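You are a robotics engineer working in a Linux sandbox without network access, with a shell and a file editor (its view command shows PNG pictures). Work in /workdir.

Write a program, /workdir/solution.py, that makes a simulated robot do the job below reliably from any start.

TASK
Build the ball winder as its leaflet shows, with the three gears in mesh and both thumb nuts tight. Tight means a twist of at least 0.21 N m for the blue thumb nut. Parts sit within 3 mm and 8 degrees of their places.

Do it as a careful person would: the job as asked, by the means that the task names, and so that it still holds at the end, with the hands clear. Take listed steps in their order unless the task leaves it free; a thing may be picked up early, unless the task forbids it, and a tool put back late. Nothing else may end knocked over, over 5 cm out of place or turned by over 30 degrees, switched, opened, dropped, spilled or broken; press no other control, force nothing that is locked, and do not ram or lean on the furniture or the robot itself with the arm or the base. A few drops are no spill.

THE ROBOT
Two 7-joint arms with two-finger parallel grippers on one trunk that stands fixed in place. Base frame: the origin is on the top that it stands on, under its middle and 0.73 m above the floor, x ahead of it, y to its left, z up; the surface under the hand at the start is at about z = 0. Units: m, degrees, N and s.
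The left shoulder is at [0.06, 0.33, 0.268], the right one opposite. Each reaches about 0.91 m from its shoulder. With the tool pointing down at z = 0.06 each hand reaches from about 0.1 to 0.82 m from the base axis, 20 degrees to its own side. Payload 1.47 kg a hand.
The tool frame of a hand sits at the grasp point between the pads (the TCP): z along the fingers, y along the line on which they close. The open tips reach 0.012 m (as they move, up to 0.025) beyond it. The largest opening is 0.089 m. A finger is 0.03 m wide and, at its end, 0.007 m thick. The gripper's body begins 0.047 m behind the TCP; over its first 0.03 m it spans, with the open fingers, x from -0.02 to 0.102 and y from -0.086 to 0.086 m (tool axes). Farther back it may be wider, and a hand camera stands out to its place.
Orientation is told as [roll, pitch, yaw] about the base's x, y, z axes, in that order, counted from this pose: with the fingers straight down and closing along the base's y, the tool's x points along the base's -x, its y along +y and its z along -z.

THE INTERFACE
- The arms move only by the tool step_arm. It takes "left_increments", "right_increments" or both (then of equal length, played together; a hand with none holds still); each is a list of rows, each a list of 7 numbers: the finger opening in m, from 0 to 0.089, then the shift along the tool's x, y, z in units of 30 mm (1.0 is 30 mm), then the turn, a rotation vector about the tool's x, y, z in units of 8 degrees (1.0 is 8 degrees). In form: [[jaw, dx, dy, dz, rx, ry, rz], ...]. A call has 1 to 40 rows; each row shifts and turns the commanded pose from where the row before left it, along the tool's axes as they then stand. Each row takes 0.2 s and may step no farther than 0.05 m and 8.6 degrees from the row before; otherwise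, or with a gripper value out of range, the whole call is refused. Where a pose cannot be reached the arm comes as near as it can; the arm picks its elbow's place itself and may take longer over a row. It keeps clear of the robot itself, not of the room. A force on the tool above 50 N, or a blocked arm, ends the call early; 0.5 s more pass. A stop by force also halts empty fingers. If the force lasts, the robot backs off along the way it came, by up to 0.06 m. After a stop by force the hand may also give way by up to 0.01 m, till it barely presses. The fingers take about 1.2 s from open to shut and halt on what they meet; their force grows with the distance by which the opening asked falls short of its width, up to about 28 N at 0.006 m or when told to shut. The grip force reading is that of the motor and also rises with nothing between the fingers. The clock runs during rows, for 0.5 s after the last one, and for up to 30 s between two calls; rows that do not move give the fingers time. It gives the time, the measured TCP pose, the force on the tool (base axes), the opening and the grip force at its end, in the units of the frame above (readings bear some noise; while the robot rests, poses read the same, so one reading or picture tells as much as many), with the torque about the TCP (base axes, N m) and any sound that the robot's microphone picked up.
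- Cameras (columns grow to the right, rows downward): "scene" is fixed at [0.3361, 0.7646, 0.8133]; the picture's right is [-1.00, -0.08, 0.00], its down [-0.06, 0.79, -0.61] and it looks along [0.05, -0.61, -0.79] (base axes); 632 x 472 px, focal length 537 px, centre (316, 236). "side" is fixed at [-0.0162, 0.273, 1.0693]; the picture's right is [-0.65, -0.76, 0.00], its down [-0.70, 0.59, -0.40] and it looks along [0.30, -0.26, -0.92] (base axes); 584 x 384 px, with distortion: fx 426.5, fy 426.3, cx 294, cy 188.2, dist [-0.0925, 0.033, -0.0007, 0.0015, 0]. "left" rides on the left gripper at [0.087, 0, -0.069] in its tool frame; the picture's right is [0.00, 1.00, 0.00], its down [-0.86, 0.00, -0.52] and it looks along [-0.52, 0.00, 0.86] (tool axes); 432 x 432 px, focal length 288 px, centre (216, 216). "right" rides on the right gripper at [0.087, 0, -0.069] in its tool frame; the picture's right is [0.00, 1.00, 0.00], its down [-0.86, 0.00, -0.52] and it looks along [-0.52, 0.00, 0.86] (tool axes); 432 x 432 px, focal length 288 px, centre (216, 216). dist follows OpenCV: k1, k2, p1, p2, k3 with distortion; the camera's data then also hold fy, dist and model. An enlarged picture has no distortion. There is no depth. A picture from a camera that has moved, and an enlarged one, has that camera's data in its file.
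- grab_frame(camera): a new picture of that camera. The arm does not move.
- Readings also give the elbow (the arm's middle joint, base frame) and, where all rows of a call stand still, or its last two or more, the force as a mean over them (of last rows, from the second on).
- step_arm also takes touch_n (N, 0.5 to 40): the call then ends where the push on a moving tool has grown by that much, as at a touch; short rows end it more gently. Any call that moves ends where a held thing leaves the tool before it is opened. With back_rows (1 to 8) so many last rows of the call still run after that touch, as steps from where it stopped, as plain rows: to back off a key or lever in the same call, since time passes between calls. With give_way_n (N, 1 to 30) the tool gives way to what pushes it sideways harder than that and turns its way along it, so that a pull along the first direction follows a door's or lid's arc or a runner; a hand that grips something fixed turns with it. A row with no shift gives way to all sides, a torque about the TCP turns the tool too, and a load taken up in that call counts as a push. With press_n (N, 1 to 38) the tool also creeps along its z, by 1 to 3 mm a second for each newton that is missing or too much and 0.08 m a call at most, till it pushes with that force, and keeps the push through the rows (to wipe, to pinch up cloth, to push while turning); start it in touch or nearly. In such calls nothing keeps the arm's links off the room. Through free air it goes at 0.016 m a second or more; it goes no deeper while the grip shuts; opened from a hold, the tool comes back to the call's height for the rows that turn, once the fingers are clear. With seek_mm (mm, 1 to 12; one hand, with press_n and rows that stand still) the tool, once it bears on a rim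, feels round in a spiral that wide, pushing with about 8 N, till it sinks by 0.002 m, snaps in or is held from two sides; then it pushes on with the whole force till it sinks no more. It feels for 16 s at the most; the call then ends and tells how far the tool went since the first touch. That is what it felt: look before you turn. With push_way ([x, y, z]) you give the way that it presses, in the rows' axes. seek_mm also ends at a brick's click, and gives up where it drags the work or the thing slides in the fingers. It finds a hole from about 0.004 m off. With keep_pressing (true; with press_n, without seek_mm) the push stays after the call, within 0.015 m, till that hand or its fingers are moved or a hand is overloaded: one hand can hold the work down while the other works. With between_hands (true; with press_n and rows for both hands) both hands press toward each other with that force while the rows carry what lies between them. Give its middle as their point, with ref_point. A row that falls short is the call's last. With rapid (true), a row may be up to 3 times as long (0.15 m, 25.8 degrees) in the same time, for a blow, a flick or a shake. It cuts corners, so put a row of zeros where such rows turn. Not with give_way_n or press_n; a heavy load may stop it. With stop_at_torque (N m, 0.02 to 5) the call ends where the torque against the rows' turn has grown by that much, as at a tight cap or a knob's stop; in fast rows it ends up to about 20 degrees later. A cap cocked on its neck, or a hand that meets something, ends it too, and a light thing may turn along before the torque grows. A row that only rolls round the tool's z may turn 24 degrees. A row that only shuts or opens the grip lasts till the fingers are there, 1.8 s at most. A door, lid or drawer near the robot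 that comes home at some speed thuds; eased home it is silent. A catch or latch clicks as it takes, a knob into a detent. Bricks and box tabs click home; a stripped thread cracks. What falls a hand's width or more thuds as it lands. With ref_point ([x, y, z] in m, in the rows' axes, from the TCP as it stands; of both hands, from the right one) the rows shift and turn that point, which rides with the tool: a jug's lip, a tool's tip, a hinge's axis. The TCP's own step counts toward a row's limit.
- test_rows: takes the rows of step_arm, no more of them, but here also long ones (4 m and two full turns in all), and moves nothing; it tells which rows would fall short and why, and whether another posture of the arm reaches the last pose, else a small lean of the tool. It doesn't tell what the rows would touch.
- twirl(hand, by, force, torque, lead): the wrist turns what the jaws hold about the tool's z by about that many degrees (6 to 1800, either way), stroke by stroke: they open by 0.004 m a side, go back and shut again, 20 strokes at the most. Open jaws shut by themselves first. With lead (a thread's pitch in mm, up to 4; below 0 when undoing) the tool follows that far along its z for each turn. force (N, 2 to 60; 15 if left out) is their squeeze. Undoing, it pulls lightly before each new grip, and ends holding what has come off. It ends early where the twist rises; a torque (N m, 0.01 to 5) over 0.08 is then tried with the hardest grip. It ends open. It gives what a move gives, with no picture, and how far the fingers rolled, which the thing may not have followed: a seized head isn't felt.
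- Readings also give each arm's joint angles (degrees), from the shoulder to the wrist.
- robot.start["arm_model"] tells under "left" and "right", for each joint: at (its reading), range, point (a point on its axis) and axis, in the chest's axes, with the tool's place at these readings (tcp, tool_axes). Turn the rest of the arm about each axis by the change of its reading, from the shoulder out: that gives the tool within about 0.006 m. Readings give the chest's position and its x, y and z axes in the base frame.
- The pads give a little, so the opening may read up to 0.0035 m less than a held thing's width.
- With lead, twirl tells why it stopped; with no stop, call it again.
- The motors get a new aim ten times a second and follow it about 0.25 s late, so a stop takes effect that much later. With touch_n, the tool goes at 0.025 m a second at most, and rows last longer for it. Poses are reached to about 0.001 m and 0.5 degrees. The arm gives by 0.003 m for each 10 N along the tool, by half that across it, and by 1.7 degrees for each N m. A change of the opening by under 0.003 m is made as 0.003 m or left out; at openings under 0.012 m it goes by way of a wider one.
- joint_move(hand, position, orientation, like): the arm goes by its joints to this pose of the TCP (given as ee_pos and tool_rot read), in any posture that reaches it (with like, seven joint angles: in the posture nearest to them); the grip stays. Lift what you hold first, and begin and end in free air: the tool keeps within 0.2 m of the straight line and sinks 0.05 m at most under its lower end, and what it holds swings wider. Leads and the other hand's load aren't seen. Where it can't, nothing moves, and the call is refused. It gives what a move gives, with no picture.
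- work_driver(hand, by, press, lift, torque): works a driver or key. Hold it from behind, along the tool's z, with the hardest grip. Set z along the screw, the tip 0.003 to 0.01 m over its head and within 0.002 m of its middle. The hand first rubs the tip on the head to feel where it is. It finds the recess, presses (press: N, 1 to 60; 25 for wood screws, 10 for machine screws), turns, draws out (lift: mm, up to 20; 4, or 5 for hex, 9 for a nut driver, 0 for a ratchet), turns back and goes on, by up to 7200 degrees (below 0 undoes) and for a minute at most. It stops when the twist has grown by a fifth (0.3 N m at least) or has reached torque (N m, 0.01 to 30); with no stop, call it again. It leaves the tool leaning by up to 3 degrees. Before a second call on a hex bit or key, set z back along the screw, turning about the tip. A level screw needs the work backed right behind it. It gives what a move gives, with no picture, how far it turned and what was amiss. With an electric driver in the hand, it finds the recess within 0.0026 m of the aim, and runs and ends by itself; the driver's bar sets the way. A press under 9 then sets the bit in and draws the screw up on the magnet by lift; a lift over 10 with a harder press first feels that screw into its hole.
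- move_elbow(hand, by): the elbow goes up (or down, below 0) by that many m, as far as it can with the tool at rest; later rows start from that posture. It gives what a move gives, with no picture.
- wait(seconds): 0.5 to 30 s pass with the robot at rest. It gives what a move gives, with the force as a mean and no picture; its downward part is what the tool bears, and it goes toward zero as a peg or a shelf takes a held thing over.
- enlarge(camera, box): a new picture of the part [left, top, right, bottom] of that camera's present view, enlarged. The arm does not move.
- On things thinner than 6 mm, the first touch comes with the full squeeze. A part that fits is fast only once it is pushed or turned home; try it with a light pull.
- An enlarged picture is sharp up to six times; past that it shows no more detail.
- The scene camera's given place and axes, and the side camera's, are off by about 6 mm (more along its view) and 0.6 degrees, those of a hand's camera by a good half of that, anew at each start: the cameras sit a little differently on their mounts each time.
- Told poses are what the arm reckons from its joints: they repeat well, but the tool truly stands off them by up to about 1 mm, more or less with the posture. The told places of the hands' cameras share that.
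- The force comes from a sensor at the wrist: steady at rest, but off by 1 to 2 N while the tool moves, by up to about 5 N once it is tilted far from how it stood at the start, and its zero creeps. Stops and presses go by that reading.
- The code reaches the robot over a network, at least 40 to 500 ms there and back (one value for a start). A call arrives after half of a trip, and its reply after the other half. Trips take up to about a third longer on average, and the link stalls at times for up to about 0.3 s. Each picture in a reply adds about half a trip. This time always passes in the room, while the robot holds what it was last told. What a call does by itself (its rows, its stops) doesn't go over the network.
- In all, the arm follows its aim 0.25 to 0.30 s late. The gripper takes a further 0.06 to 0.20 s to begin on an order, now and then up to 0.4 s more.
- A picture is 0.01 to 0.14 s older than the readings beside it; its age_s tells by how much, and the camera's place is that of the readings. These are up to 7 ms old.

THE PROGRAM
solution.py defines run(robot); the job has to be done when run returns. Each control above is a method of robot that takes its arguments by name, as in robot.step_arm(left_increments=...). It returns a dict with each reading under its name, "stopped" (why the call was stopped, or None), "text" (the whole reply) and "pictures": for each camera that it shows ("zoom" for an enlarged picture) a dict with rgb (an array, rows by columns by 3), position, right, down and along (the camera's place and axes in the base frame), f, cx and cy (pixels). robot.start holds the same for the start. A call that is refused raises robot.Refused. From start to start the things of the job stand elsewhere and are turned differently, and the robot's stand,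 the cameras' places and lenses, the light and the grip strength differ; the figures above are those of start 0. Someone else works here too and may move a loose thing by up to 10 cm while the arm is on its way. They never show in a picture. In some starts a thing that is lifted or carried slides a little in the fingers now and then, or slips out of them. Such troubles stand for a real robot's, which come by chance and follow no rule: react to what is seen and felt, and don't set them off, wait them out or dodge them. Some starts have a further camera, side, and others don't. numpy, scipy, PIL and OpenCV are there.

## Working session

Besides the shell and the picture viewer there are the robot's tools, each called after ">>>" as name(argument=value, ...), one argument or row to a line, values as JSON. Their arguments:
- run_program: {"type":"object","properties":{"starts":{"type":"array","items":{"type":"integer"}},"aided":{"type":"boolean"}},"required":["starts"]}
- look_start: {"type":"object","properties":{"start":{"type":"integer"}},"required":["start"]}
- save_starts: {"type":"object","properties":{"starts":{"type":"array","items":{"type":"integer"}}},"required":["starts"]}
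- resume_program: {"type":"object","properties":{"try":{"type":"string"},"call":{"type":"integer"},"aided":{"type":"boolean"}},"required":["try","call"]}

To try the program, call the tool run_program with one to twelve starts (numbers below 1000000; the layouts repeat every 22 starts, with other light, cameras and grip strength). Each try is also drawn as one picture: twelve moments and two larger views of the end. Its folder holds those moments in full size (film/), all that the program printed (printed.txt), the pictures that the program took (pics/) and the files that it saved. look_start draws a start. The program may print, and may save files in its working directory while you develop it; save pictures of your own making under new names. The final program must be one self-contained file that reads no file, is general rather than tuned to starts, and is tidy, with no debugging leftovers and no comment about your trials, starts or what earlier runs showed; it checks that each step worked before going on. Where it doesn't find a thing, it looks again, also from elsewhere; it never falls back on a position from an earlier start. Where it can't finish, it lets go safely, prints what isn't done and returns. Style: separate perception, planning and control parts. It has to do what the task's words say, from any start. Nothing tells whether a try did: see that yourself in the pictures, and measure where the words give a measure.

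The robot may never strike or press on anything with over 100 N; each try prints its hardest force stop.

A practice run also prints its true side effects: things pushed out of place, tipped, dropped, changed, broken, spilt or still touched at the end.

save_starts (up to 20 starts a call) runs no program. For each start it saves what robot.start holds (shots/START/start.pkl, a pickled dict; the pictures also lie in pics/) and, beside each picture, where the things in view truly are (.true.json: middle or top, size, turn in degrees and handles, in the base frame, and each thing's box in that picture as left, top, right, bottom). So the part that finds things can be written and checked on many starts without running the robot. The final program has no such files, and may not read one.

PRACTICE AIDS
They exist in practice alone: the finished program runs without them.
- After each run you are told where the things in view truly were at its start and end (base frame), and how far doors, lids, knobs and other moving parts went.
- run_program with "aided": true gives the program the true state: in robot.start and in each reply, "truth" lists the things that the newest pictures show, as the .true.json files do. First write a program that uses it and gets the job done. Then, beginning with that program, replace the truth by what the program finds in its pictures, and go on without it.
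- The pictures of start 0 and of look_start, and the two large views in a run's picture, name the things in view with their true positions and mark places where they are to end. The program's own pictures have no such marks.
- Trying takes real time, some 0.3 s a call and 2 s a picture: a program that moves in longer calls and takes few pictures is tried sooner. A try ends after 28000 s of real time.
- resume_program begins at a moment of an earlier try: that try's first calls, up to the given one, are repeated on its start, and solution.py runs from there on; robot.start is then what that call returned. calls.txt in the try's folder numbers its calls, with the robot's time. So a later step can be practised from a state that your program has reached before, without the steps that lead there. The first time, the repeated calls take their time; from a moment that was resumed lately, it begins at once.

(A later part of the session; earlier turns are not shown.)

```bash
cd /workdir/dev; cat src/58_seats.py src/72_look.py
```

```text
FACING = -90.0      # the heading, on the base, of the crank gear's and the spool head's x axes


def on_base(x, y, z, spin=0.0):
    return make_pose(np.array([x, y, z]) * MM, turn(EZ, spin))


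def look_alikes(kind, pose):
    """The pose with every turn about its axis that looks the same."""
    return [spun(pose, a) for a in np.arange(0, 359, kind.period or 15)]


def nearest(poses, pose):
    return min(poses, key=lambda other: np.linalg.norm(other - pose))


def meshing(kind, pose, partner):
    """The pose turned as little as it takes for this gear's gap to face the partner's tooth."""
    toward = heading(pose[:3, 3] - partner.pose[:3, 3])
    phase = (toward - heading(partner.pose[:3, 0])) * partner.kind.teeth / 360
    wanted = toward + 180 - (0.5 - phase) * 360 / kind.teeth
    return spun(pose, wrap(wanted - heading(pose[:3, 0]), 360 / kind.teeth))


@dataclass
class Step:
    """One part of the leaflet: where it sits on the base or, if it has one, on its host."""
    title: str
    kind: Kind
    pose: np.ndarray
    entry: float            # mm above its seat at which it meets its pin or hole
    host: Kind = None
    partner: Kind = None    # the gear that it meshes with
    fall: float = 0.0       # mm above its seat at which it is let go, where the fingers have no room
    home: float = 1.5       # mm above its seat to which a push must at least bring it
    axle: tuple = None      # the axle round which it turns, if it must end up FACING the right way
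    twist: float = 12.0     # how far it may be turned from the way that it was to go on

    def mate(self, bench):
        """The fitted part whose turn matters to this one, if there is one."""
        return next(iter(bench.of_kind(self.host or self.partner, "fitted")), None)

    def seat(self, bench):
        pose = (self.mate(bench).pose if self.host else bench.base) @ self.pose
        if self.partner:
            pose = meshing(self.kind, pose, self.mate(bench))
        if self.kind is HEAD:
            pose = min((spun(pose, a) for a in SQUARE), key=lambda p: p[:3, 0] @ bench.base[:3, 1])
        pose = pose @ make_pose(self.fall * MM * EZ)
        return Seat(look_alikes(self.kind, pose), (self.entry - self.fall) * MM, pose[:3, 2])

    def seated(self, home, seen):
        """The home pose turned as the part was seen to be, or None if the part does not sit there."""
        off = inverse(home) @ seen
        spin = wrap(heading(off[:3, 0]), self.kind.period) if self.kind.period else 0.0
        if np.linalg.norm(off[:3, 3]) > 2.5 * MM or angle_between(off[:3, 2], EZ) > 4 or abs(spin) > self.twist:
            return None
        return spun(home, spin)


STEPS = [
    Step("bush on the spool axle", BUSH, on_base(*SPOOL_AXLE[:2], 0), SPOOL_AXLE[2]),
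    Step("bush on the idler axle", BUSH, on_base(*IDLER_AXLE[:2], 0), IDLER_AXLE[2]),
    Step("bush on the crank axle", BUSH, on_base(*CRANK_AXLE[:2], 0), CRANK_AXLE[2]),
    Step("crank gear", CRANK_GEAR, on_base(*CRANK_AXLE[:2], 4, FACING), 42.4, axle=CRANK_AXLE, twist=2.5),
    Step("idler gear", IDLER, on_base(*IDLER_AXLE[:2], 4), 42.4, partner=CRANK_GEAR),
    Step("spool gear", SPOOL_GEAR, on_base(*SPOOL_AXLE[:2], 4), 26, partner=IDLER),
    Step("washer on the idler axle", WASHER, on_base(*IDLER_AXLE[:2], 30), 16.4, fall=2, home=3),
    Step("washer on the crank axle", WASHER, on_base(*CRANK_AXLE[:2], 30), 16.4, fall=2, home=3),
    Step("thumb nut on the idler axle", NUT, on_base(*IDLER_AXLE[:2], 33), 13.4, home=8.5),
    Step("thumb nut on the crank axle", NUT, on_base(*CRANK_AXLE[:2], 33), 13.4, home=8.5),
    Step("crank grip", CRANK_GRIP, PIN_ON_CRANK, 40, host=CRANK_GEAR, axle=CRANK_AXLE),
    Step("spool head", HEAD, on_base(0, 0, 16.2), 11.5, host=SPOOL_GEAR, axle=SPOOL_AXLE),
    Step("spool disc", DISC, PIN_ON_HEAD, 57.7, host=HEAD, axle=SPOOL_AXLE),
    Step("winding spool", SPOOL, PIN_ON_HEAD @ on_base(0, 0, 19.6), 38.1, host=HEAD, axle=SPOOL_AXLE),
    Step("inner tension post", POST, on_base(*POST_HOLES[1], -15), 15),
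    Step("outer tension post", POST, on_base(*POST_HOLES[0], -15), 15),
    Step("yarn guide", GUIDE, on_base(*GUIDE_HOLE, -15, 90), 15),
]


BASE_VIEWS = ((0.27, 0, 0), (0.26, -60, 35), (0.26, 60, 35), (0.27, 0, 50))     # reach, yaw, tilt
SURVEY_VIEWS = ([(-0.055, y, 0) for y in (0.09, 0.27, 0.44)]                    # x and y from the base, tilt
                + [(0.155, y, 18) for y in (0.44, 0.27, 0.09)])


def try_travel(hand, postures):
    """Go to the first of some postures that can be reached.  Returns whether one could."""
    for posture in postures:
        try:
            hand.travel(posture)
            return True
        except Trouble as trouble:
            note('try_travel', trouble)  #DBG
            if hand.load:
                raise
    return False


def look_from(hand, tool):
    space = hand.airspace()
    return (space.obstacles.clearance(hand.cloud, tool) > 2 * MM
            and try_travel(hand, space.postures(tool, hand.joints)[0][:20:8]))


def find_bearings(hand):
    """Find the base, and calibrate the hand's camera on it.  Returns the pictures taken."""
    optics = hand.optics
    for x, y in ((0.36, 0.1), (0.33, -0.05), (0.4, 0.3), (0.45, 0.0)):
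        if not look_from(hand, camera_over([x, y * hand.side, 0], 0.45, 0, 0)):
            continue
        views = [hand.picture()]
        optics.base = find_base(views[0])
        if optics.base is None:
            continue
        if hand.bench.base is None:
            hand.bench.base = optics.base
        features = apply(optics.base, np.array([(*POST_HOLES[0], 0), (*GUIDE_HOLE, 0), IDLER_AXLE, SPOOL_AXLE]) * MM)
        for reach, yaw, tilt in BASE_VIEWS:
            if look_from(hand, camera_over(apply(optics.base, [0.005, -0.01, 0.011]), reach, yaw * hand.side, tilt)):
                views += [hand.picture(), hand.close_up(features, 20 * MM)]
        if len(views) >= 7 and calibrate(optics, views):
            note('calibrated', hand.name, fmt(optics.base), fmt(optics.mount_error)); keep_optics(hand.rig)  #DBG
            return [view.renewed() for view in views if view.f == views[0].f]
    raise Trouble(f"the {hand.name} camera does not find the base")


def survey(hand, shift=(0.0, 0.0)):
    """Pictures of this hand's half of the bench."""
    views = []
    for x, y, tilt in SURVEY_VIEWS:
        target = hand.optics.base[:3, 3] * [1, 1, 0] + [x + shift[0], (y + shift[1]) * hand.side, 0]
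        if look_from(hand, camera_over(target, 0.33, 0, tilt)):
            views.append(hand.picture())
    return views


def look_around(hand, target, size, count, views=(), without=(), close=True):
    """Add pictures of a place from new sides."""
    views = list(views)
    for _ in range(count):
        postures = viewpoints(hand.space(*without), hand.joints, hand.cloud, target, size, [v.eye for v in views])
        if try_travel(hand, postures[:3]):
            views.append(hand.close_up(target[None], size + 8 * MM) if close else hand.picture())
    return views


def stood_flat(hand, kind, pose):
    """The pose made exactly upright on the ground, or None if it is far from that."""
    around = pose[:3, 3] + 4 * MM * np.array([EX, -EX, EY, -EY])
    grounds = ground_level(hand.bench.base, around) + hand.optics.base[2, 3] - BOARD_LEVEL
    levels = np.add.outer(grounds, np.array(kind.perches if kind.stands else kind.perches[:1]) * MM).ravel()
    level = min(levels, key=lambda z: abs(z - pose[2, 3]))
    if angle_between(pose[:3, 2], EZ) > 6 or abs(level - pose[2, 3]) > 2.5 * MM:
        return None
    upright = turned(pose, swing(pose[:3, 2], EZ), apply(pose, kind.shape.middle))
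    return shifted(upright, (level - upright[2, 3]) * EZ)


def remeasure(hand, part, views):
    """Fit a loose part anew, as the last of the views shows it.  Returns whether it is where it was thought."""
    kind, screens = part.kind, hand.bench.screens(part)
    found, doubt = settle(kind, part.pose, views, screens, spread(3, 1.5, 3, 5)), spread(0.5, 0.5, 0.7, 1)
    uprights = [stood_flat(hand, kind, pose) for pose in (found.pose, part.pose)]
    for upright in [pose for pose in uprights if pose is not None][:1]:
        flat = settle(kind, upright, views, screens, spread(3, 0.4, 0.01, 5))
        if flat.support > found.support - 0.06:
            found, doubt = flat, spread(1, 0.1, 0.01, 2)
    last = settle(kind, found.pose, views[-1:], screens, doubt, 1)
    sure = found.support > 0.5 and last.support > 0.42 and min(found.score, last.score) > FAIR_SCORE
    note('remeasure', kind.name, len(views), 'score %.2f %.2f support %.2f %.2f' % (found.score, last.score, found.support, last.support), fmt(part.pose), '->', fmt(last.pose), 'OK' if sure else 'UNSURE')  #DBG
    show(views[-1], [(kind.shape, last.pose)], ('loose ' if sure else 'unsure ') + kind.name, screens)  #DBG
    if sure:
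        part.pose = last.pose
    return sure


def study(hand, part, views=()):
    """Measure a loose part from several sides.  Returns whether it was seen."""
    kind, screens = part.kind, hand.bench.screens(part)
    views = look_around(hand, part.middle, kind.shape.reach, 3 - len(views), views, [part])
    if len(views) < 2:
        return False
    found = settle_turned(kind, part.pose, views, screens, spread(4, 4, 8, 10), 3)
    for tilts in (kind.rests, range(10, 180, 20)):
        if found.score < 0.6 - 0.15 * (tilts != kind.rests) and max(v.likeness(kind.colour).mean() for v in views) > 0.02:
            other = locate(kind, part.middle, 12 * MM, views, screens, hand.bench.ground, tilts)
            found = max(found, other, key=lambda sighting: sighting.score)
    note('study', kind.name, len(views), 'score %.2f support %.2f' % (found.score, found.support), fmt(part.pose), '->', fmt(found.pose))  #DBG
    for i, v in enumerate(views): show(v, [(kind.shape, found.pose)], 'study%d %s' % (i, kind.name), screens)  #DBG
    if found.score < FAIR_SCORE or found.support < 0.45:
        return False
    part.pose, part.views = found.pose, views
    return True


def measure_load(hand):
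    """Find how the part now sits in the fingers.  Returns whether the picture showed that."""
    load, kind = hand.load, hand.load.part.kind
    view = hand.close_up(apply(hand.held, kind.shape.corners), 10 * MM)
    pose = fit_in_hand(kind, view, load.in_hand, tip_reach(load.width) - 8 * MM, hand.bench.screens())
    note('in hand', kind.name, 'NOT SEEN' if pose is None else 'support %.2f ' % edge_support(kind.shape, pose, [view], hand.bench.screens()) + fmt(inverse(load.in_hand) @ inverse(view.tool) @ pose))  #DBG
    show(view, [(kind.shape, hand.held if pose is None else pose)], 'held ' + kind.name, hand.bench.screens())  #DBG
    if pose is not None:
        load.in_hand = inverse(view.tool) @ pose
    return pose is not None


def sight_base(hand, place):
    """How the base, with all that is fitted, seems moved at a place, from where the hand now stands."""
    bench, view = hand.bench, hand.picture()
    screens = [(hand.load.part.kind.shape, hand.held)] + [part.piece for part in bench.in_state("loose")]
    fit = Fit(BASE_SHAPE, bench.base, [view], spread(1, 0.7, 0.01, 0.1), screens, frame=make_pose(place),
              riders=[part.piece for part in bench.in_state("fitted")], wobble=0)
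    fit.refine(2, 1.5, 1, 0.7, 0.5)
    note('sight', 'support %.2f' % fit.support, mm(fit.values[:3]), 'sd', mm(fit.errors[:3]))  #DBG
    show(view, [(s, fit.motion @ p) for s, p in fit.pieces], 'sight', screens + fit.pieces)  #DBG
    return fit.motion if fit.support > 0.3 else np.eye(4)


def sight_mate(hand, mate, motion):
    """Note how a fitted part has turned on its axle.  Returns how it seems moved, given how the base does."""
    view = hand.close_up(mate.outline)
    screens = hand.bench.screens(mate) + [(hand.load.part.kind.shape, hand.held)]
    fit = Fit(mate.kind.shape, motion @ mate.pose, [view], spread(0.6, 0.4, 0.7, 4), screens,
              frame=motion @ mate.pose, wobble=0)
    fit.search(spread(0.9, 0, 0, 7)).refine(1, 1, 0.7, 0.5)
    note('mate', mate.kind.name, 'support %.2f seen %.0f' % (fit.support, fit.seen / MM), fmt(inverse(motion @ mate.pose) @ fit.pose))  #DBG
    show(view, [(mate.kind.shape, fit.pose)], 'mate', screens)  #DBG
    if fit.support < 0.45 or fit.seen < 40 * MM:
        return motion
    mate.pose = spun(mate.pose, np.degrees(fit.values[5]))
    return fit.pose @ inverse(mate.pose)


def check_seated(hand, part, step):
    """Look at a part that has been set in, and note how it is turned.  Returns whether it sits right."""
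    kind, screens = part.kind, hand.bench.screens(part)
    views = [hand.close_up(part.outline)]
    for _ in range(3):
        found = settle_turned(kind, part.pose, views, screens, spread(1, 1, 1.5, 5), 1.5)
        note('seated', kind.name, len(views), 'score %.2f support %.2f' % (found.score, found.support), fmt(inverse(part.pose) @ found.pose))  #DBG
        show(views[-1], [(kind.shape, found.pose)], 'seated ' + kind.name, screens)  #DBG
        pose = step.seated(part.pose, found.pose)
        if found.support > 0.5 and found.score > 0.1 and pose is not None:
            part.pose = pose
            return True
        if len(views) < 3:
            views = look_around(hand, part.middle, kind.shape.reach, 1, views, [part])
    return False


def find_on_seat(hand, kind, seat):
    """A part that stands on its seat's pin or in its hole, at whatever height, or None."""
    screens = hand.bench.screens()
    views = look_around(hand, apply(seat.poses[0], kind.shape.middle), kind.shape.reach + seat.entry / 2, 2)
    guesses = [shifted(seat.poses[0], height * seat.axis) for height in np.arange(0, seat.entry + 3 * MM, 3 * MM)]
    found = max((settle_turned(kind, guess, views, screens, spread(1.5, 1.5, 4, 8), 2) for guess in guesses),
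                key=lambda sighting: sighting.score)
    note('on seat', kind.name, 'score %.2f support %.2f' % (found.score, found.support), fmt(inverse(seat.poses[0]) @ found.pose))  #DBG
    return Part(kind, found.pose, views=views) if found.score > FAIR_SCORE and found.support > 0.55 else None
```

```bash
cd /workdir/dev; cat src/70_hand.py; cat rv.py; cat ed.py; cat build.py
```

```text
# =============================================================================
# CONTROL
# =============================================================================

OPEN, SHUT = 0.089, 0.0
ROW_SECONDS = 0.2
FIXTURES = [(Shape([lathe((0, 66), (14, 66), count=16), lathe((0, 52), (270, 52), count=16)], spacing=0.05),
             make_pose([0.06, side * 0.33, 0])) for side in (1, -1)]
FIXTURES.append((Shape([box(*CENTRE_POLE)], spacing=0.2), np.eye(4)))


class Trouble(Exception):
    """A step did not go as planned."""


class Impasse(Exception):
    """The job cannot go on."""


class Refusal(Trouble):
    """The robot would not carry out a call."""


class Dropped(Trouble):
    """A part left the fingers."""


@dataclass
class Load:
    """A part between the fingers, with its pose in the tool's frame."""
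    part: Part
    in_hand: np.ndarray
    width: float


class Rig:
    """The robot with its latest readings, and the bench that it works at."""

    def __init__(self, robot):
        self.robot, self.readings = robot, dict(robot.start)
        self.bench = Bench()
        trace('start', {}, robot.start); CALLS[0] = 0  #DBG
        self.hands = {name: Hand(self, name) for name in HANDS}

    def call(self, control, **arguments):
        try:
            reply = getattr(self.robot, control)(**arguments)
        except self.robot.Refused as refusal:
            trace('refused', arguments, dict(text=str(refusal))); CALLS[0] -= 1; note('REFUSED', control, refusal)  #DBG
            raise Refusal(f"{control} refused: {refusal}") from refusal
        if "left_ee_pos" in reply:
            self.readings = reply
        trace(control, arguments, reply)  #DBG
        return reply


class Hand:
    """One arm with its gripper and camera."""

    def __init__(self, rig, name):
        self.rig, self.name, self.bench = rig, name, rig.bench
        start = rig.robot.start
        self.arm = Arm(start["arm_model"][name], np.array(start["chest position"]))
        self.side = np.sign(self.arm.shoulder[1])
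        self.optics = Optics()
        self.jaw, self.load = OPEN, None
        self.barred = []                            # tool poses at which something went wrong
        self.aim, self.steady = self.tool, True     # the commanded pose, and whether the arm has come to rest

    def reading(self, key):
        return np.array(self.rig.readings[f"{self.name}_{key}"], float)

    @property
    def other(self):
        return next(hand for hand in self.rig.hands.values() if hand is not self)

    @property
    def tool(self):
        matrix = Rotation.from_euler("xyz", self.reading("tool_rot"), degrees=True).as_matrix()
        return make_pose(self.reading("ee_pos"), matrix @ TOOL_DOWN)

    @property
    def joints(self):
        return self.reading("joint angles")

    @property
    def opening(self):
        return float(self.reading("opening"))

    @property
    def force(self):
        return self.reading("contact_force")

    @property
    def held(self):
        """The pose of the part between the fingers."""
        return self.tool @ self.load.in_hand

    @property
    def cloud(self):
        load = self.load
        return loaded_cloud(load.part.kind, load.in_hand, load.width) if load else jaw_cloud(self.opening)

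    def parking(self):
        """The posture in which this arm waits, out of the other's way."""
        tool = make_pose([0.3, 0.38 * self.side, 0.38], tool_down(0, 10))
        return self.airspace().postures(tool)[0][0]

    def space(self, *without, leeway=0.0):
        """Where this hand may work once the other arm is parked."""
        return Space(self.arm, self.bench.blocks(*without), self.other.arm, self.other.parking, self.barred, leeway)

    def visit(self, seat):
        """A way to bring the load to a seat, if need be with less room than was planned, or None."""
        load = self.load
        sites = (seat.site(self.space(leeway=leeway), load.part.kind) for leeway in (0, 1.5 * MM))
        return next(filter(None, (site.visit(inverse(centred(load.in_hand)), load.width) for site in sites)), None)

    def airspace(self):
        """Where this hand may travel: above all that could stand on the bench."""
        level = SAFE_LEVEL - (25 if self.bench.parts else 8) * MM
        blanket = slab((-1000, 1000), (-1000, 1000), (-200, level / MM))
        return Space(self.arm, self.bench.blocks() + [blanket], self.other.arm, self.other.joints)

    @contextlib.contextmanager
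    def venture(self, tool):
        """If the way to this pose leads into trouble, later plans shun it."""
        self.barred.append(tool)
        yield
        self.barred.pop()

    # ---- moves

    def move(self, control, aim, **arguments):
        """Call a control that moves this hand toward an aim.  Returns why it was stopped, if it was."""
        reply = self.rig.call(control, **arguments)
        stopped, self.steady = reply["stopped"], False
        self.aim = self.tool if stopped or aim is None or "out of reach" in reply["text"] else aim
        if self.load and self.jaw == SHUT and self.opening < self.load.width - 6 * MM:
            part, self.load = self.load.part, None
            self.bench.lose(part, apply(self.tool, [0, 0, 0.02]))
            raise Dropped(f"the {part.kind.name} slipped from the fingers")
        return stopped

    def step(self, poses, **options):
        """One row of step_arm to each of the poses."""
        rows = []
        for before, after in zip([self.aim, *poses], poses):
            change = inverse(before) @ after
            rows.append([float(v) for v in (self.jaw, *change[:3, 3] / 0.03, *np.degrees(rotvec(change[:3, :3])) / 8)])
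        return self.move("step_arm", poses[-1], **{f"{self.name}_increments": rows}, **options)

    def line_to(self, goal, speed, turn_speed=30.0):
        """A pose for each row of a straight move, at these speeds per second."""
        shift, spin = (goal - self.aim)[:3, 3], rotvec(goal[:3, :3] @ self.aim[:3, :3].T)
        seconds = max(np.linalg.norm(shift) / speed, np.degrees(np.linalg.norm(spin)) / turn_speed)
        count = int(np.clip(np.ceil(seconds / ROW_SECONDS), 1, 40))
        return [make_pose(self.aim[:3, 3] + share * shift, rotation(share * spin) @ self.aim[:3, :3])
                for share in np.arange(1, count + 1) / count]

    def miss(self, goal):
        """How far the tool is from a pose, counting a turn by what it does 3 cm away."""
        change = inverse(self.tool) @ goal
        return float(np.linalg.norm(change[:3, 3]) + 0.03 * np.linalg.norm(rotvec(change[:3, :3])))

    def glide(self, goal, speed=0.1, within=1.8 * MM):
        """Go straight to a pose through free air."""
        for _ in range(2):
            stopped = self.step(self.line_to(goal, speed))
            if stopped:
                raise Trouble(f"the {self.name} hand was stopped: {stopped}")
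            if self.miss(goal) > within:
                self.come_to_rest()
            if self.miss(goal) <= within:
                return
            note('MISS', mm((self.tool - goal)[:3, 3]))  #DBG
            self.aim = self.tool
        if self.miss(goal) > within + 2 * MM:
            raise Trouble(f"the {self.name} hand falls short of its goal")

    def feel(self, direction, steps, touch):
        """Go along a direction, a row for each step, till the push grows by touch newtons."""
        start, direction = self.aim, unit(direction)
        stopped = self.step([shifted(start, way * direction) for way in np.cumsum(steps)], touch_n=touch)
        if stopped and "row's line" in stopped:
            self.aim = shifted(start, direction * ((self.tool - start)[:3, 3] @ direction))
        return stopped

    def press(self, direction, force, **options):
        """Push along a direction with so many newtons, and ease off again."""
        way = (self.aim[:3, :3].T @ direction).tolist()
        self.step([self.aim] * 5, press_n=force, push_way=way, **options)
        note('   pressed', fmt(self.tool), self.force, self.rig.readings['stopped'])  #DBG
        self.hop(self.joints, self.tool)
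        note('   eased', fmt(self.tool), self.force, self.rig.readings['stopped'])  #DBG

    def set_jaw(self, opening):
        self.jaw = min(opening, OPEN)
        self.step([self.aim])

    def hop(self, joints, tool=None):
        tool = self.arm.tools(joints)[0] if tool is None else tool
        angles = Rotation.from_matrix(tool[:3, :3] @ TOOL_DOWN).as_euler("xyz", degrees=True)
        return self.move("joint_move", tool, hand=self.name, position=tool[:3, 3].tolist(),
                         orientation=angles.tolist(), like=joints.tolist())

    def sweep(self, goal, most=60.0):
        """Go to a posture along a straight line of the joints, in hops of so many degrees at most."""
        start = self.joints
        count = int(np.abs(goal - start).max() / most) + 1
        for share in np.arange(1, count + 1) / count:
            try:
                stopped = self.hop(start + share * (goal - start))
            except Refusal:
                if most < 20:
                    raise
                return self.sweep(goal, most / 2)
            if stopped:
                self.hop(start + (share - 1 / count) * (goal - start))
                raise Trouble(f"the {self.name} arm was stopped: {stopped}")
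            if np.abs(self.joints - start - share * (goal - start)).max() > 10: note('POSTURE', np.round(start + share * (goal - start)), np.round(self.joints))  #DBG

    def rise(self):
        """Go straight up to travelling height."""
        high = aloft(self.space(), self.aim, self.cloud)
        if self.miss(high) > 5 * MM:
            self.glide(high, within=10 * MM)

    def step_aside(self):
        """Go a little way sideways, to where there is most room overhead, if the way there is clear."""
        space, cloud = self.space(), self.cloud
        goals = [shifted(self.aim, turn(EZ, angle) @ EX * 0.03) for angle in range(0, 360, 45)]
        goals = [goal for goal in goals if space.things.clearance(cloud, between([self.aim, goal])[1:]) > 2 * MM]
        if goals:
            self.glide(max(goals, key=lambda goal: space.obstacles.clearance(
                cloud, between([goal, shifted(goal, 0.1 * EZ)]), 0.06)), within=10 * MM)

    def travel(self, posture):
        if np.abs(posture - self.joints).max() > 1:
            path = self.airspace().route(self.joints, posture, self.cloud)
            if path is None:
                raise Trouble(f"no way for the {self.name} arm")
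            for waypoint in path:
                self.sweep(waypoint)

    def park(self):
        if np.abs(self.parking - self.joints).max() > 8:
            self.travel(self.parking)

    # ---- pictures

    def screens(self):
        """The robot's own pieces that may stand before this hand's camera."""
        screens = [(finger_shape(int(self.opening / MM)), self.tool)] + FIXTURES
        for hand, links in ((self, BALL_LINKS < 5), (self.other, BALL_LINKS < 7)):
            screens += [(ball_shape(int(radius / MM)), make_pose(centre))
                        for centre, radius in zip(hand.arm.balls(hand.joints)[0, links], BALL_RADII[links])]
        return screens

    def come_to_rest(self):
        if not self.steady:
            self.rig.call("wait", seconds=0.6)
            self.steady = True

    def picture(self):
        self.come_to_rest()
        reply = self.rig.call("grab_frame", camera=self.name)
        return View(reply["pictures"][self.name], self.optics, self.screens())

    def close_up(self, points, margin=8 * MM):
        """An enlarged picture that takes in these points and a margin round them."""
        self.come_to_rest()
        local = apply(inverse(self.tool @ CAMERA_IN_TOOL @ self.optics.mount_error), points)
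        pixels = 216 + 288 * local[:, :2] / np.maximum(local[:, 2:], 0.01)
        low, high = np.clip(pixels.min(0), 0, 432), np.clip(pixels.max(0), 0, 432)
        side = int(max((high - low).max() + 2 * 288 * margin / max(local[:, 2].mean(), 0.01), 72))
        if side > 380:
            return self.picture()
        left, top = (int(v) for v in np.clip((low + high - side) / 2, 0, 432 - side))
        reply = self.rig.call("enlarge", camera=self.name, box=[left, top, left + side, top + side])
        return View(reply["pictures"]["zoom"], self.optics, self.screens())
# rebuild the Views of a run from replies.pkl
from load import *; load(globals()); exec(open('/workdir/dev/dbg.py').read())
import rp,re
np.set_printoptions(precision=2,suppress=True,linewidth=170)
def parse(s):
    m=re.search(r'\(([-\d.]+) ([-\d.]+) ([-\d.]+)\) tilt ([-\d.]+)@([-\d.]+) yaw ([-\d.]+)',s);x,y,z,t,h,yaw=map(float,m.groups())
    R=swing(EZ,turn(EZ,h)@turn(EY,t)@EZ) if t>1e-6 else np.eye(3)
    best=min(np.arange(-180,180,0.05),key=lambda a:abs(wrap(heading(R@[np.cos(np.radians(a)),np.sin(np.radians(a)),0])-yaw)))
    return make_pose(np.array([x,y,z])*MM,R@turn(EZ,best))
class Run:
    def __init__(s,run):
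        s.dir=glob.glob(f'/workdir/runs/*{run}')[-1]; s.calls=rp.calls(run); s.notes=open(s.dir+'/notes.txt').read().splitlines()
        s.optics={}
        if os.path.exists(s.dir+'/optics.pkl'):
            for h,(m,g,b) in pickle.load(open(s.dir+'/optics.pkl','rb')).items(): s.optics[h]=Optics(m,g,b)
        else:
          for l in s.notes:
            if ' calibrated ' in l:
                h=l.split()[2];a,b=re.findall(r'\([^)]*\) tilt \S+ yaw \S+',l);s.optics[h]=Optics(parse(b),np.ones(3),parse(a))
    def reading(s,n):
        while 'left_ee_pos' not in s.calls[n][2]: n-=1
        return s.calls[n][2]
    def view(s,n,fingers=True):
        c,a,r=s.calls[n];h=a['camera'];p=r['pictures']['zoom' if c=='enlarge' else h];p=dict(p,rgb=cv2.imdecode(p['rgb'],1))
        v=View(p,s.optics[h])
        return View(p,s.optics[h],[(finger_shape(int(s.reading(n)[h+'_opening']/MM)),v.tool)] if fingers else [])
    def pics(s,a,b): return [n for n in range(a,b+1) if s.calls[n][0] in('enlarge','grab_frame')]
def sub(f,a,b,n=1):
    f='/workdir/dev/src/'+f
    s=open(f).read(); assert s.count(a)>=1,(f,a[:60]); assert n!=1 or s.count(a)==1,('many',f,a[:60]); open(f,'w').write(s.replace(a,b))
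def between(f,a,b,new):
    f='/workdir/dev/src/'+f
    s=open(f).read(); i=s.index(a); j=s.index(b,i) if b else len(s); open(f,'w').write(s[:i]+new+s[j:])
import glob,sys,os,re
final='--final' in sys.argv
files=[f for f in sorted(glob.glob('/workdir/dev/src/*.py')) if not (final and 'dbg' in f)]
s=''.join(open(f).read() for f in files)
if final: s=''.join(l for l in s.splitlines(True) if not l.rstrip().endswith('#DBG'))
for extra in sys.argv[1:]:
    if extra!='--final': s+='\n\n'+open(extra).read()
compile(s,'solution.py','exec')
open('/workdir/solution.py','w').write(s)
```

```bash
cd /workdir/runs/030_start4; grep -n "washer" notes.txt | head -50; awk 'NR>0' notes.txt | sed -n '/===== washer on the idler/,$p' | cut -c1-220 | head -70; ls | head -5; ls | tail -30
```

```text
10:#122 stock washer 0.82 (224.34 -30.14 17.35) tilt 0.04@5 yaw -0.0 0.82 0.78
11:#122 stock washer 0.78 (224.38 30.01 17.35) tilt 0.04@9 yaw -0.0 0.82 0.78
111:#350 ===== washer on the idler axle
112:#353 plan washer on the idler axle left direct cost 1.8 (0.00 0.00 23.44) tilt 180.00@0 yaw 180.0
113:#362 remeasure washer 1 score 0.77 0.77 support 0.72 0.72 (224.34 -30.14 17.35) tilt 0.04@5 yaw -0.0 -> (224.90 -30.66 18.71) tilt 0.00@-180 yaw 0.0 OK
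114:#365 remeasure washer 2 score 0.76 0.76 support 0.75 0.78 (224.90 -30.66 18.71) tilt 0.00@-180 yaw 0.0 -> (224.78 -30.90 18.70) tilt 0.00@-19 yaw 0.0 OK
115:#368 gripped washer True opening 3.0 of 26.0 (0.31 8.17 27.40) tilt 178.57@-102 yaw 179.7 F [  0.4 -12.6  -0.1]
116:#370 TROUBLE the fingers did not close on the washer
117:#371 plan washer on the idler axle left direct cost 1.8 (0.00 0.00 23.44) tilt 180.00@0 yaw -150.0
118:#375 gone washer (224.78 -30.90 18.70) tilt 0.00@-19 yaw 0.0
119:#375 search washer
142:#590 plan washer on the idler axle right direct cost 2.0 (0.00 0.00 23.44) tilt 180.00@0 yaw 180.0
143:#599 remeasure washer 1 score 0.75 0.75 support 0.70 0.70 (224.38 30.01 17.35) tilt 0.04@9 yaw -0.0 -> (224.32 29.61 17.02) tilt 0.00@-39 yaw -0.0 OK
144:#602 remeasure washer 2 score 0.75 0.77 support 0.71 0.78 (224.32 29.61 17.02) tilt 0.00@-39 yaw -0.0 -> (224.16 29.62 17.19) tilt 0.00@-94 yaw -0.0 OK
145:#605 gripped washer True opening 25.8 of 26.0 (0.40 0.20 23.81) tilt 179.78@-63 yaw 179.7 F [ 0.6 -0.1  0.1]
146:#608 in hand washer support 0.88 (0.29 -0.29 -0.43) tilt 0.21@-78 yaw -0.0
148:#615 in hand washer support 0.82 (0.02 0.01 -0.01) tilt 0.11@11 yaw -0.0
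151:#619 in hand washer support 0.85 (0.01 -0.02 -0.02) tilt 0.09@-166 yaw -0.0
153:#624 seated washer 1 score 0.24 support 0.77 (0.08 -0.32 0.60) tilt 0.55@137 yaw 0.0
154:#624 ===== washer on the crank axle
155:#624 search washer
#350 ===== washer on the idler axle
#353 plan washer on the idler axle left direct cost 1.8 (0.00 0.00 23.44) tilt 180.00@0 yaw 180.0
#362 remeasure washer 1 score 0.77 0.77 support 0.72 0.72 (224.34 -30.14 17.35) tilt 0.04@5 yaw -0.0 -> (224.90 -30.66 18.71) tilt 0.00@-180 yaw 0.0 OK
#365 remeasure washer 2 score 0.76 0.76 support 0.75 0.78 (224.90 -30.66 18.71) tilt 0.00@-180 yaw 0.0 -> (224.78 -30.90 18.70) tilt 0.00@-19 yaw 0.0 OK
#368 gripped washer True opening 3.0 of 26.0 (0.31 8.17 27.40) tilt 178.57@-102 yaw 179.7 F [  0.4 -12.6  -0.1]
#370 TROUBLE the fingers did not close on the washer
#371 plan washer on the idler axle left direct cost 1.8 (0.00 0.00 23.44) tilt 180.00@0 yaw -150.0
#375 gone washer (224.78 -30.90 18.70) tilt 0.00@-19 yaw 0.0
#375 search washer
#392    candidate 0.07 (361.00 -64.92 48.80) tilt 21.12@45 yaw -2.0
#392    candidate 0.07 (346.31 -88.65 45.20) tilt 0.01@-39 yaw 0.0
#399    candidate 0.11 (352.17 -84.35 48.00) tilt 20.78@-132 yaw -1.7
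#399    candidate 0.06 (341.55 -72.24 50.69) tilt 21.61@134 yaw 2.0
#400 POSTURE [ 61.  -0.   4. 122.  -2.  59. -24.] [ 79.   0. -14. 122.  -2.  59. -24.]
#407    candidate 0.11 (352.17 -84.35 48.00) tilt 20.78@-132 yaw -1.7
#407    candidate 0.06 (341.55 -72.24 50.69) tilt 21.61@134 yaw 2.0
#415    candidate 0.06 (344.36 -78.92 47.17) tilt 21.85@-176 yaw -0.0
#428 POSTURE [  39.   -3.  -10.  118.    9.   90. -151.] [  26.   -3.    4.  118.    9.   90. -151.]
#444    candidate 0.08 (348.20 -83.39 48.60) tilt 22.04@-135 yaw -2.2
#446 POSTURE [ 19.  -2.  -6. 104.  11.  88. -51.] [ 30.  -2. -18. 104.  11.  88. -51.]
#456 POSTURE [  48.   -5.  -23.  122.   11.   91. -157.] [  38.   -4.  -13.  122.   12.   91. -158.]
#482    candidate 0.08 (347.80 -84.24 49.13) tilt 21.27@-180 yaw -0.0
#482    candidate 0.06 (358.80 -60.38 45.20) tilt 0.01@-150 yaw -0.0
#509    candidate 0.06 (352.97 -59.69 49.96) tilt 19.82@136 yaw 1.8
#509    candidate 0.05 (344.91 -80.88 48.58) tilt 20.69@-177 yaw -0.0
#536    candidate 0.10 (16.05 -36.54 8.00) tilt 0.00@-64 yaw 0.0
#536    candidate 0.06 (344.58 -81.48 48.74) tilt 19.76@-179 yaw 0.0
#566    candidate 0.10 (16.05 -36.54 8.00) tilt 0.00@-64 yaw 0.0
#566    candidate 0.06 (347.16 -61.84 49.59) tilt 20.71@137 yaw 2.0
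#590    candidate 0.10 (16.05 -36.54 8.00) tilt 0.00@-64 yaw 0.0
#590    candidate 0.06 (347.16 -61.84 49.59) tilt 20.71@137 yaw 2.0
#590 plan washer on the idler axle right direct cost 2.0 (0.00 0.00 23.44) tilt 180.00@0 yaw 180.0
#599 remeasure washer 1 score 0.75 0.75 support 0.70 0.70 (224.38 30.01 17.35) tilt 0.04@9 yaw -0.0 -> (224.32 29.61 17.02) tilt 0.00@-39 yaw -0.0 OK
#602 remeasure washer 2 score 0.75 0.77 support 0.71 0.78 (224.32 29.61 17.02) tilt 0.00@-39 yaw -0.0 -> (224.16 29.62 17.19) tilt 0.00@-94 yaw -0.0 OK
#605 gripped washer True opening 25.8 of 26.0 (0.40 0.20 23.81) tilt 179.78@-63 yaw 179.7 F [ 0.6 -0.1  0.1]
#608 in hand washer support 0.88 (0.29 -0.29 -0.43) tilt 0.21@-78 yaw -0.0
#614 sight support 0.60 [-0.46 -0.03 0.44] sd [0.07 0.07 0.13]
#615 in hand washer support 0.82 (0.02 0.01 -0.01) tilt 0.11@11 yaw -0.0
#616 lined up (0.07 0.02 16.66) tilt 0.18@105 yaw 0.0 F [ 0.5 -0.1 -0.4]
#617 slid (-0.83 0.28 -0.24) tilt 0.18@105 yaw 0.1 dF [ 0.5 -0.1  0.2] 
#619 in hand washer support 0.85 (0.01 -0.02 -0.02) tilt 0.09@-166 yaw -0.0
#619    left (-0.99 0.33 -0.05) tilt 0.16@102 yaw 0.1
#624 seated washer 1 score 0.24 support 0.77 (0.08 -0.32 0.60) tilt 0.55@137 yaw 0.0
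#624 ===== washer on the crank axle
#624 search washer
#637    candidate 0.08 (352.75 -84.94 48.14) tilt 20.44@-134 yaw -1.8
#637    candidate 0.08 (341.41 -77.66 47.53) tilt 20.49@179 yaw 0.0
#644    candidate 0.10 (351.88 -84.33 48.56) tilt 20.62@-135 yaw -1.9
#644    candidate 0.07 (340.99 -77.59 47.33) tilt 21.39@179 yaw 0.0
#645 POSTURE [ 61.  -0.   4. 123.  -3.  58. -24.] [ 79.   0. -14. 122.  -3.  59. -24.]
#652    candidate 0.09 (342.70 -86.53 47.95) tilt 19.16@-143 yaw -2.0
#652    candidate 0.07 (356.13 -62.40 48.20) tilt 20.84@87 yaw -0.4
#660    candidate 0.07 (340.90 -77.52 47.40) tilt 21.29@179 yaw 0.0
#673 POSTURE [  39.   -2.  -10.  118.    9.   90. -151.] [  25.   -2.    4.  117.    9.   90. -151.]
#689    candidate 0.06 (341.74 -71.48 50.02) tilt 22.13@132 yaw 2.0
#727    candidate 0.08 (346.75 -84.22 49.95) tilt 20.94@-180 yaw -0.0
#727    candidate 0.08 (359.24 -59.68 49.22) tilt 21.16@95 yaw 0.6
#754    candidate 0.07 (344.54 -79.46 47.55) tilt 20.44@-175 yaw -0.0
#754    candidate 0.05 (346.79 -64.14 48.44) tilt 21.92@136 yaw 2.2
#782    candidate 0.06 (347.44 -82.28 48.14) tilt 21.04@-177 yaw -0.0
#782    candidate 0.05 (347.12 -62.48 45.20) tilt 0.00@90 yaw 0.0
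#812    candidate 0.06 (347.44 -82.28 48.14) tilt 21.04@-177 yaw -0.0
#812    candidate 0.05 (346.55 -64.50 48.24) tilt 21.82@135 yaw 2.1
#837    candidate 0.06 (347.44 -82.28 48.14) tilt 21.04@-177 yaw -0.0
#837    candidate 0.05 (347.12 -62.48 45.20) tilt 0.00@90 yaw 0.0
calls.txt
film
film.png
notes.txt
o0133_loose.jpg
o0289_held.jpg
o0295_sight.jpg
o0298_mate.jpg
o0301_held.jpg
o0305_held.jpg
o0310_seated.jpg
o0320_loose.jpg
o0323_loose.jpg
o0329_held.jpg
o0335_sight.jpg
o0338_mate.jpg
o0341_held.jpg
o0345_held.jpg
o0350_seated.jpg
o0362_loose.jpg
o0365_loose.jpg
o0375_gone.jpg
o0599_loose.jpg
o0602_loose.jpg
o0608_held.jpg
o0614_sight.jpg
o0615_held.jpg
o0619_held.jpg
o0624_seated.jpg
optics.pkl
pics
printed.txt
replies.pkl
solution.py
trace.txt
```

```bash
cd /workdir/dev; cat src/52_clear.py | sed -n 1,116p; cat sim.py; cat t35.py
```

```text
def tip_reach(opening):
    """How far the fingertips reach beyond the TCP; they swing forward as they close."""
    sideways = 0.0355 - (0.0887 - opening) / 2
    return 0.012 + np.sqrt(0.055 ** 2 - sideways ** 2) - 0.042


def finger_solids(opening):
    """Pad, pad holder and linkage of both fingers, in the tool frame."""
    y, z = opening / 2 / MM, tip_reach(opening) / MM
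    linkage = [(y + 3, z - 42), (y + 16, z - 42), (y + 52, z - 66), (y + 44, z - 84), (y + 8, -52)]
    finger = [box((-16, 16), (y, y + 6.5), (z - 40, z)),
              box((-10, 10), (y + 6.5, y + 13.5), (z - 48, z - 8)),
              np.array([(x, *corner) for corner in linkage for x in (-14, 14)]) * MM]
    return finger + [solid * [1, -1, 1] for solid in finger]


HAND_BODY = [
    np.vstack([box((-25, 25), (-52, 52), (-48, -47)), box((-38, 38), (-50, 50), (-153, -152))]),
    lathe((-200, 42), (-153, 42), count=12),
    box((-12, 12), (-53, 53), (-178, -153)),
    box((-57, -30), (-18, 18), (-121, -79)),
    np.array([(x, y, z) for y in (-14, 14)
              for x, z in ((74, -75), (96, -62), (110, -85), (88, -99))]) * MM,
    np.array([(x, y, z) for y in (-6, 6)
              for x, z in ((34, -128), (34, -114), (80, -84), (86, -97))]) * MM]


def surface_points(solids, spacing):
    """Points that cover the faces of convex solids about this densely, corners included."""
    points = []
    for solid in solids:
        for a, b, c in solid[ConvexHull(solid).simplices]:
            n = int(max(distance(a, b), distance(a, c), distance(b, c)) / (0.6 * spacing)) + 1
            i, j = np.nonzero(np.add.outer(np.arange(n + 1), np.arange(n + 1)) <= n)
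            points.append(a + np.outer(i / n, b - a) + np.outer(j / n, c - a))
    corners = [solid for solid in solids if len(solid) <= 16]
    return np.vstack([thinned(np.vstack(points), spacing)] + corners)


def thinned(points, spacing):
    return points[np.unique(np.round(points / spacing).astype(int), axis=0, return_index=True)[1]]


class Cloud:
    """Points on something that moves with the tool: fine for close work, coarse for travel."""
    COARSE = 16 * MM

    def __init__(self, fine):
        self.fine, self.coarse = fine, thinned(fine, self.COARSE)


@functools.cache
def body_points():
    return surface_points(HAND_BODY, 6 * MM)


@functools.cache
def hand_cloud(opening_mm):
    return Cloud(np.vstack([surface_points(finger_solids(opening_mm * MM), 3 * MM), body_points()]))


@functools.cache
def finger_shape(opening_mm):
    palm = box((-27, 27), (-52, 52), (-60, -45))
    return Shape(finger_solids(opening_mm * MM) + [palm], spacing=20 * MM)


@functools.cache
def ball_shape(radius_mm):
    angles = np.radians([-75, -45, -15, 15, 45, 75])
    profile = zip(1.04 * radius_mm * np.sin(angles), 1.08 * radius_mm * np.cos(angles))
    return Shape([lathe(*profile, count=10)], spacing=50 * MM)


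class Obstacles:
    """Boxes, cylinders and balls, for signed distances."""

    def __init__(self, blocks):
        self.blocks = list(blocks)
        to_local = np.array([inverse(b.pose) for b in self.blocks], np.float32)
        self.axes, self.offsets = to_local[:, :3, :3], to_local[:, :3, 3]
        self.halves = np.array([b.half for b in self.blocks], np.float32)
        self.round = np.array([b.round for b in self.blocks])
        self.padding = np.array([b.padding for b in self.blocks], np.float32)

    def distances(self, points, which=slice(None)):
        """Distance from each point (rows) to each block (columns)."""
        axes, is_round = self.axes[which], self.round[which]
        local = points.astype(np.float32) @ axes.reshape(-1, 3).T + self.offsets[which].ravel()
        x, y, z = (np.abs(local[:, i::3]) for i in range(3))
        half = self.halves[which]
        x = np.where(is_round, np.sqrt(x * x + y * y), x) - half[:, 0]
        y = np.where(is_round, -1, y - half[:, 1])
        z = z - half[:, 2]
        outside = np.sqrt(np.maximum(x, 0) ** 2 + np.maximum(y, 0) ** 2 + np.maximum(z, 0) ** 2)
        return outside + np.minimum(np.maximum(np.maximum(x, y), z), 0) - self.padding[which]

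    def clearance(self, cloud, poses, enough=20 * MM):
        """The least gap between the blocks and a cloud at any of the poses, up to enough."""
        poses = np.reshape(poses, (-1, 4, 4))
        centre = cloud.coarse.mean(0)
        size = np.linalg.norm(cloud.coarse - centre, axis=1).max()
        slack = enough + 1.5 * Cloud.COARSE
        near = self.distances(poses[:, :3, :3] @ centre + poses[:, :3, 3]) < size + slack
        least = enough
        for pose, candidates in zip(poses, near):
            which = np.flatnonzero(candidates)
            if len(which):
                which = which[self.distances(apply(pose, cloud.coarse), which).min(0) < slack]
            if len(which):
                least = min(least, self.distances(apply(pose, cloud.fine), which).min())
            if least < 0:
                break
        return float(least)
# a Job with the state of a recorded run at some step, for offline planning
from load import *; load(globals()); exec(open('/workdir/dev/dbg.py').read())
import rp,re,rv
np.set_printoptions(precision=2,suppress=True,linewidth=170)
KN={k.name:k for k in KINDS}
def trace(*a): pass
def note(*a): print('   ',*a)
def job_at(run,title=None,call=None):
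    R=rv.Run(run)
    class Rob: start=R.calls[0][2]
    job=Job(Rob());b=job.bench;b.base=R.optics['right'].base
    for h in HANDS: job.hands[h].optics=R.optics[h]
    steps={s.title:s for s in STEPS};cur=None;last=None
    for l in R.notes:
        n=int(l.split()[0][1:])
        if call and n>call: break
        m=re.match(r'#\d+ stock (.*?) ([\d.]+) (\(.*)',l)
        if m and float(m[2])>0.3: b.parts.append(Part(KN[m[1]],rv.parse(m[3])))
        m=re.match(r'#\d+ (?:remeasure|study) ([a-z ]*?) \d .*-> (\(.*)',l)
        if m and 'UNSURE' not in l:
            p=rv.parse(m[2]);c=b.of_kind(KN[m[1]],'loose')
            if c: last=min(c,key=lambda q:distance(q.pose[:3,3],p[:3,3]));last.pose=p
        m=re.match(r'#\d+ ===== (.*)',l)
        if m:
            if cur: last.pose=cur.seat(b).poses[0];last.state='fitted'
            cur=steps[m[1]]
            if m[1]==title: break
    job.rig.readings=R.reading(n)
    for h in job.hands.values(): h.aim=h.tool
    return job,cur
from t31 import *
def posed(x,y,z,tilt,hd): return make_pose(np.array([x,y,z])*MM,turn(EZ,hd)@turn(EY,tilt))
def solve(n,kind,xy,pose=None):
    b=bench(n);part=min(b.of_kind(kind),key=lambda p:distance(p.pose[:2,3]*1000,xy))
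    steps=[st for st in STEPS if st.kind is kind]
    for st in STEPS:
        if st is steps[-1]: break
        p=[q for q in b.of_kind(st.kind,'loose') if q is not part][0];p.pose=st.seat(b).poses[0];p.state='fitted'
    if pose: part.pose=posed(*pose)
    st=steps[-1];steep=0 if kind is NUT else 180
    print('==',n,kind.name,fmt(part.pose))
    for i in range(4):
        t=time.time();e=Errand(spaces_for(b,part),part)
        for e.limit,e.fine in ((EASY,False),(NEVER,False),(NEVER,True)):
            tr=e.to(st.seat(b),steep)
            if tr: print('   direct',desc(tr),e.limit,'%.0fs'%(time.time()-t));return
            tr=e.by_way_of(free_spots(b,part),st.seat(b),steep)
            if tr: print('   ',e.limit,e.fine,'w %.0f'%(tr.width*1000),fmt(tr.pick.contact),np.round(tr.pick.posture));break
        print('   staged',desc(tr),fmt(tr.seat.poses[0]) if tr else '','%.0fs'%(time.time()-t),flush=True)
        if not tr: return
        part.pose=tr.seat.poses[0] if tr.seat.tilt>30 else resting_seat(kind,np.append(tr.seat.poses[0][:2,3],MAT_LEVEL),0).poses[0]
CASES=[(120,BUSH,(428,385)),(129,BUSH,(466,489)),(109,BUSH,(167,0)),(121,BUSH,(165,271)),(112,POST,(176,-68)),(109,NUT,(152,-357)),(131,NUT,(175,-357)),(113,NUT,(132,26)),(119,SPOOL,(139,-186)),(123,SPOOL,(152,68)),(130,SPOOL,(413,-363)),(131,NUT,(175,-357),(177.2,-355.1,14.75,90.7,-176)),(131,NUT,(175,-357),(178,-354.2,13.4,90.9,-174)),(121,BUSH,(165,271),(165.8,271.7,13.1,102.4,168))]
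if __name__=='__main__':
    for i in map(int,sys.argv[1:]): solve(*CASES[i])
```

```bash
cd /workdir/runs/030_start4; python3 -c "
import cv2,numpy as np
a=[cv2.imread(f) for f in ('o0365_loose.jpg','o0375_gone.jpg','o0602_loose.jpg','o0608_held.jpg','o0619_held.jpg','o0624_seated.jpg')]
a=[cv2.resize(x,(432,432)) for x in a]
cv2.imwrite('/workdir/dev/m.png',np.vstack([np.hstack(a[:3]),np.hstack(a[3:])]))"
```

```text
(no output)
```

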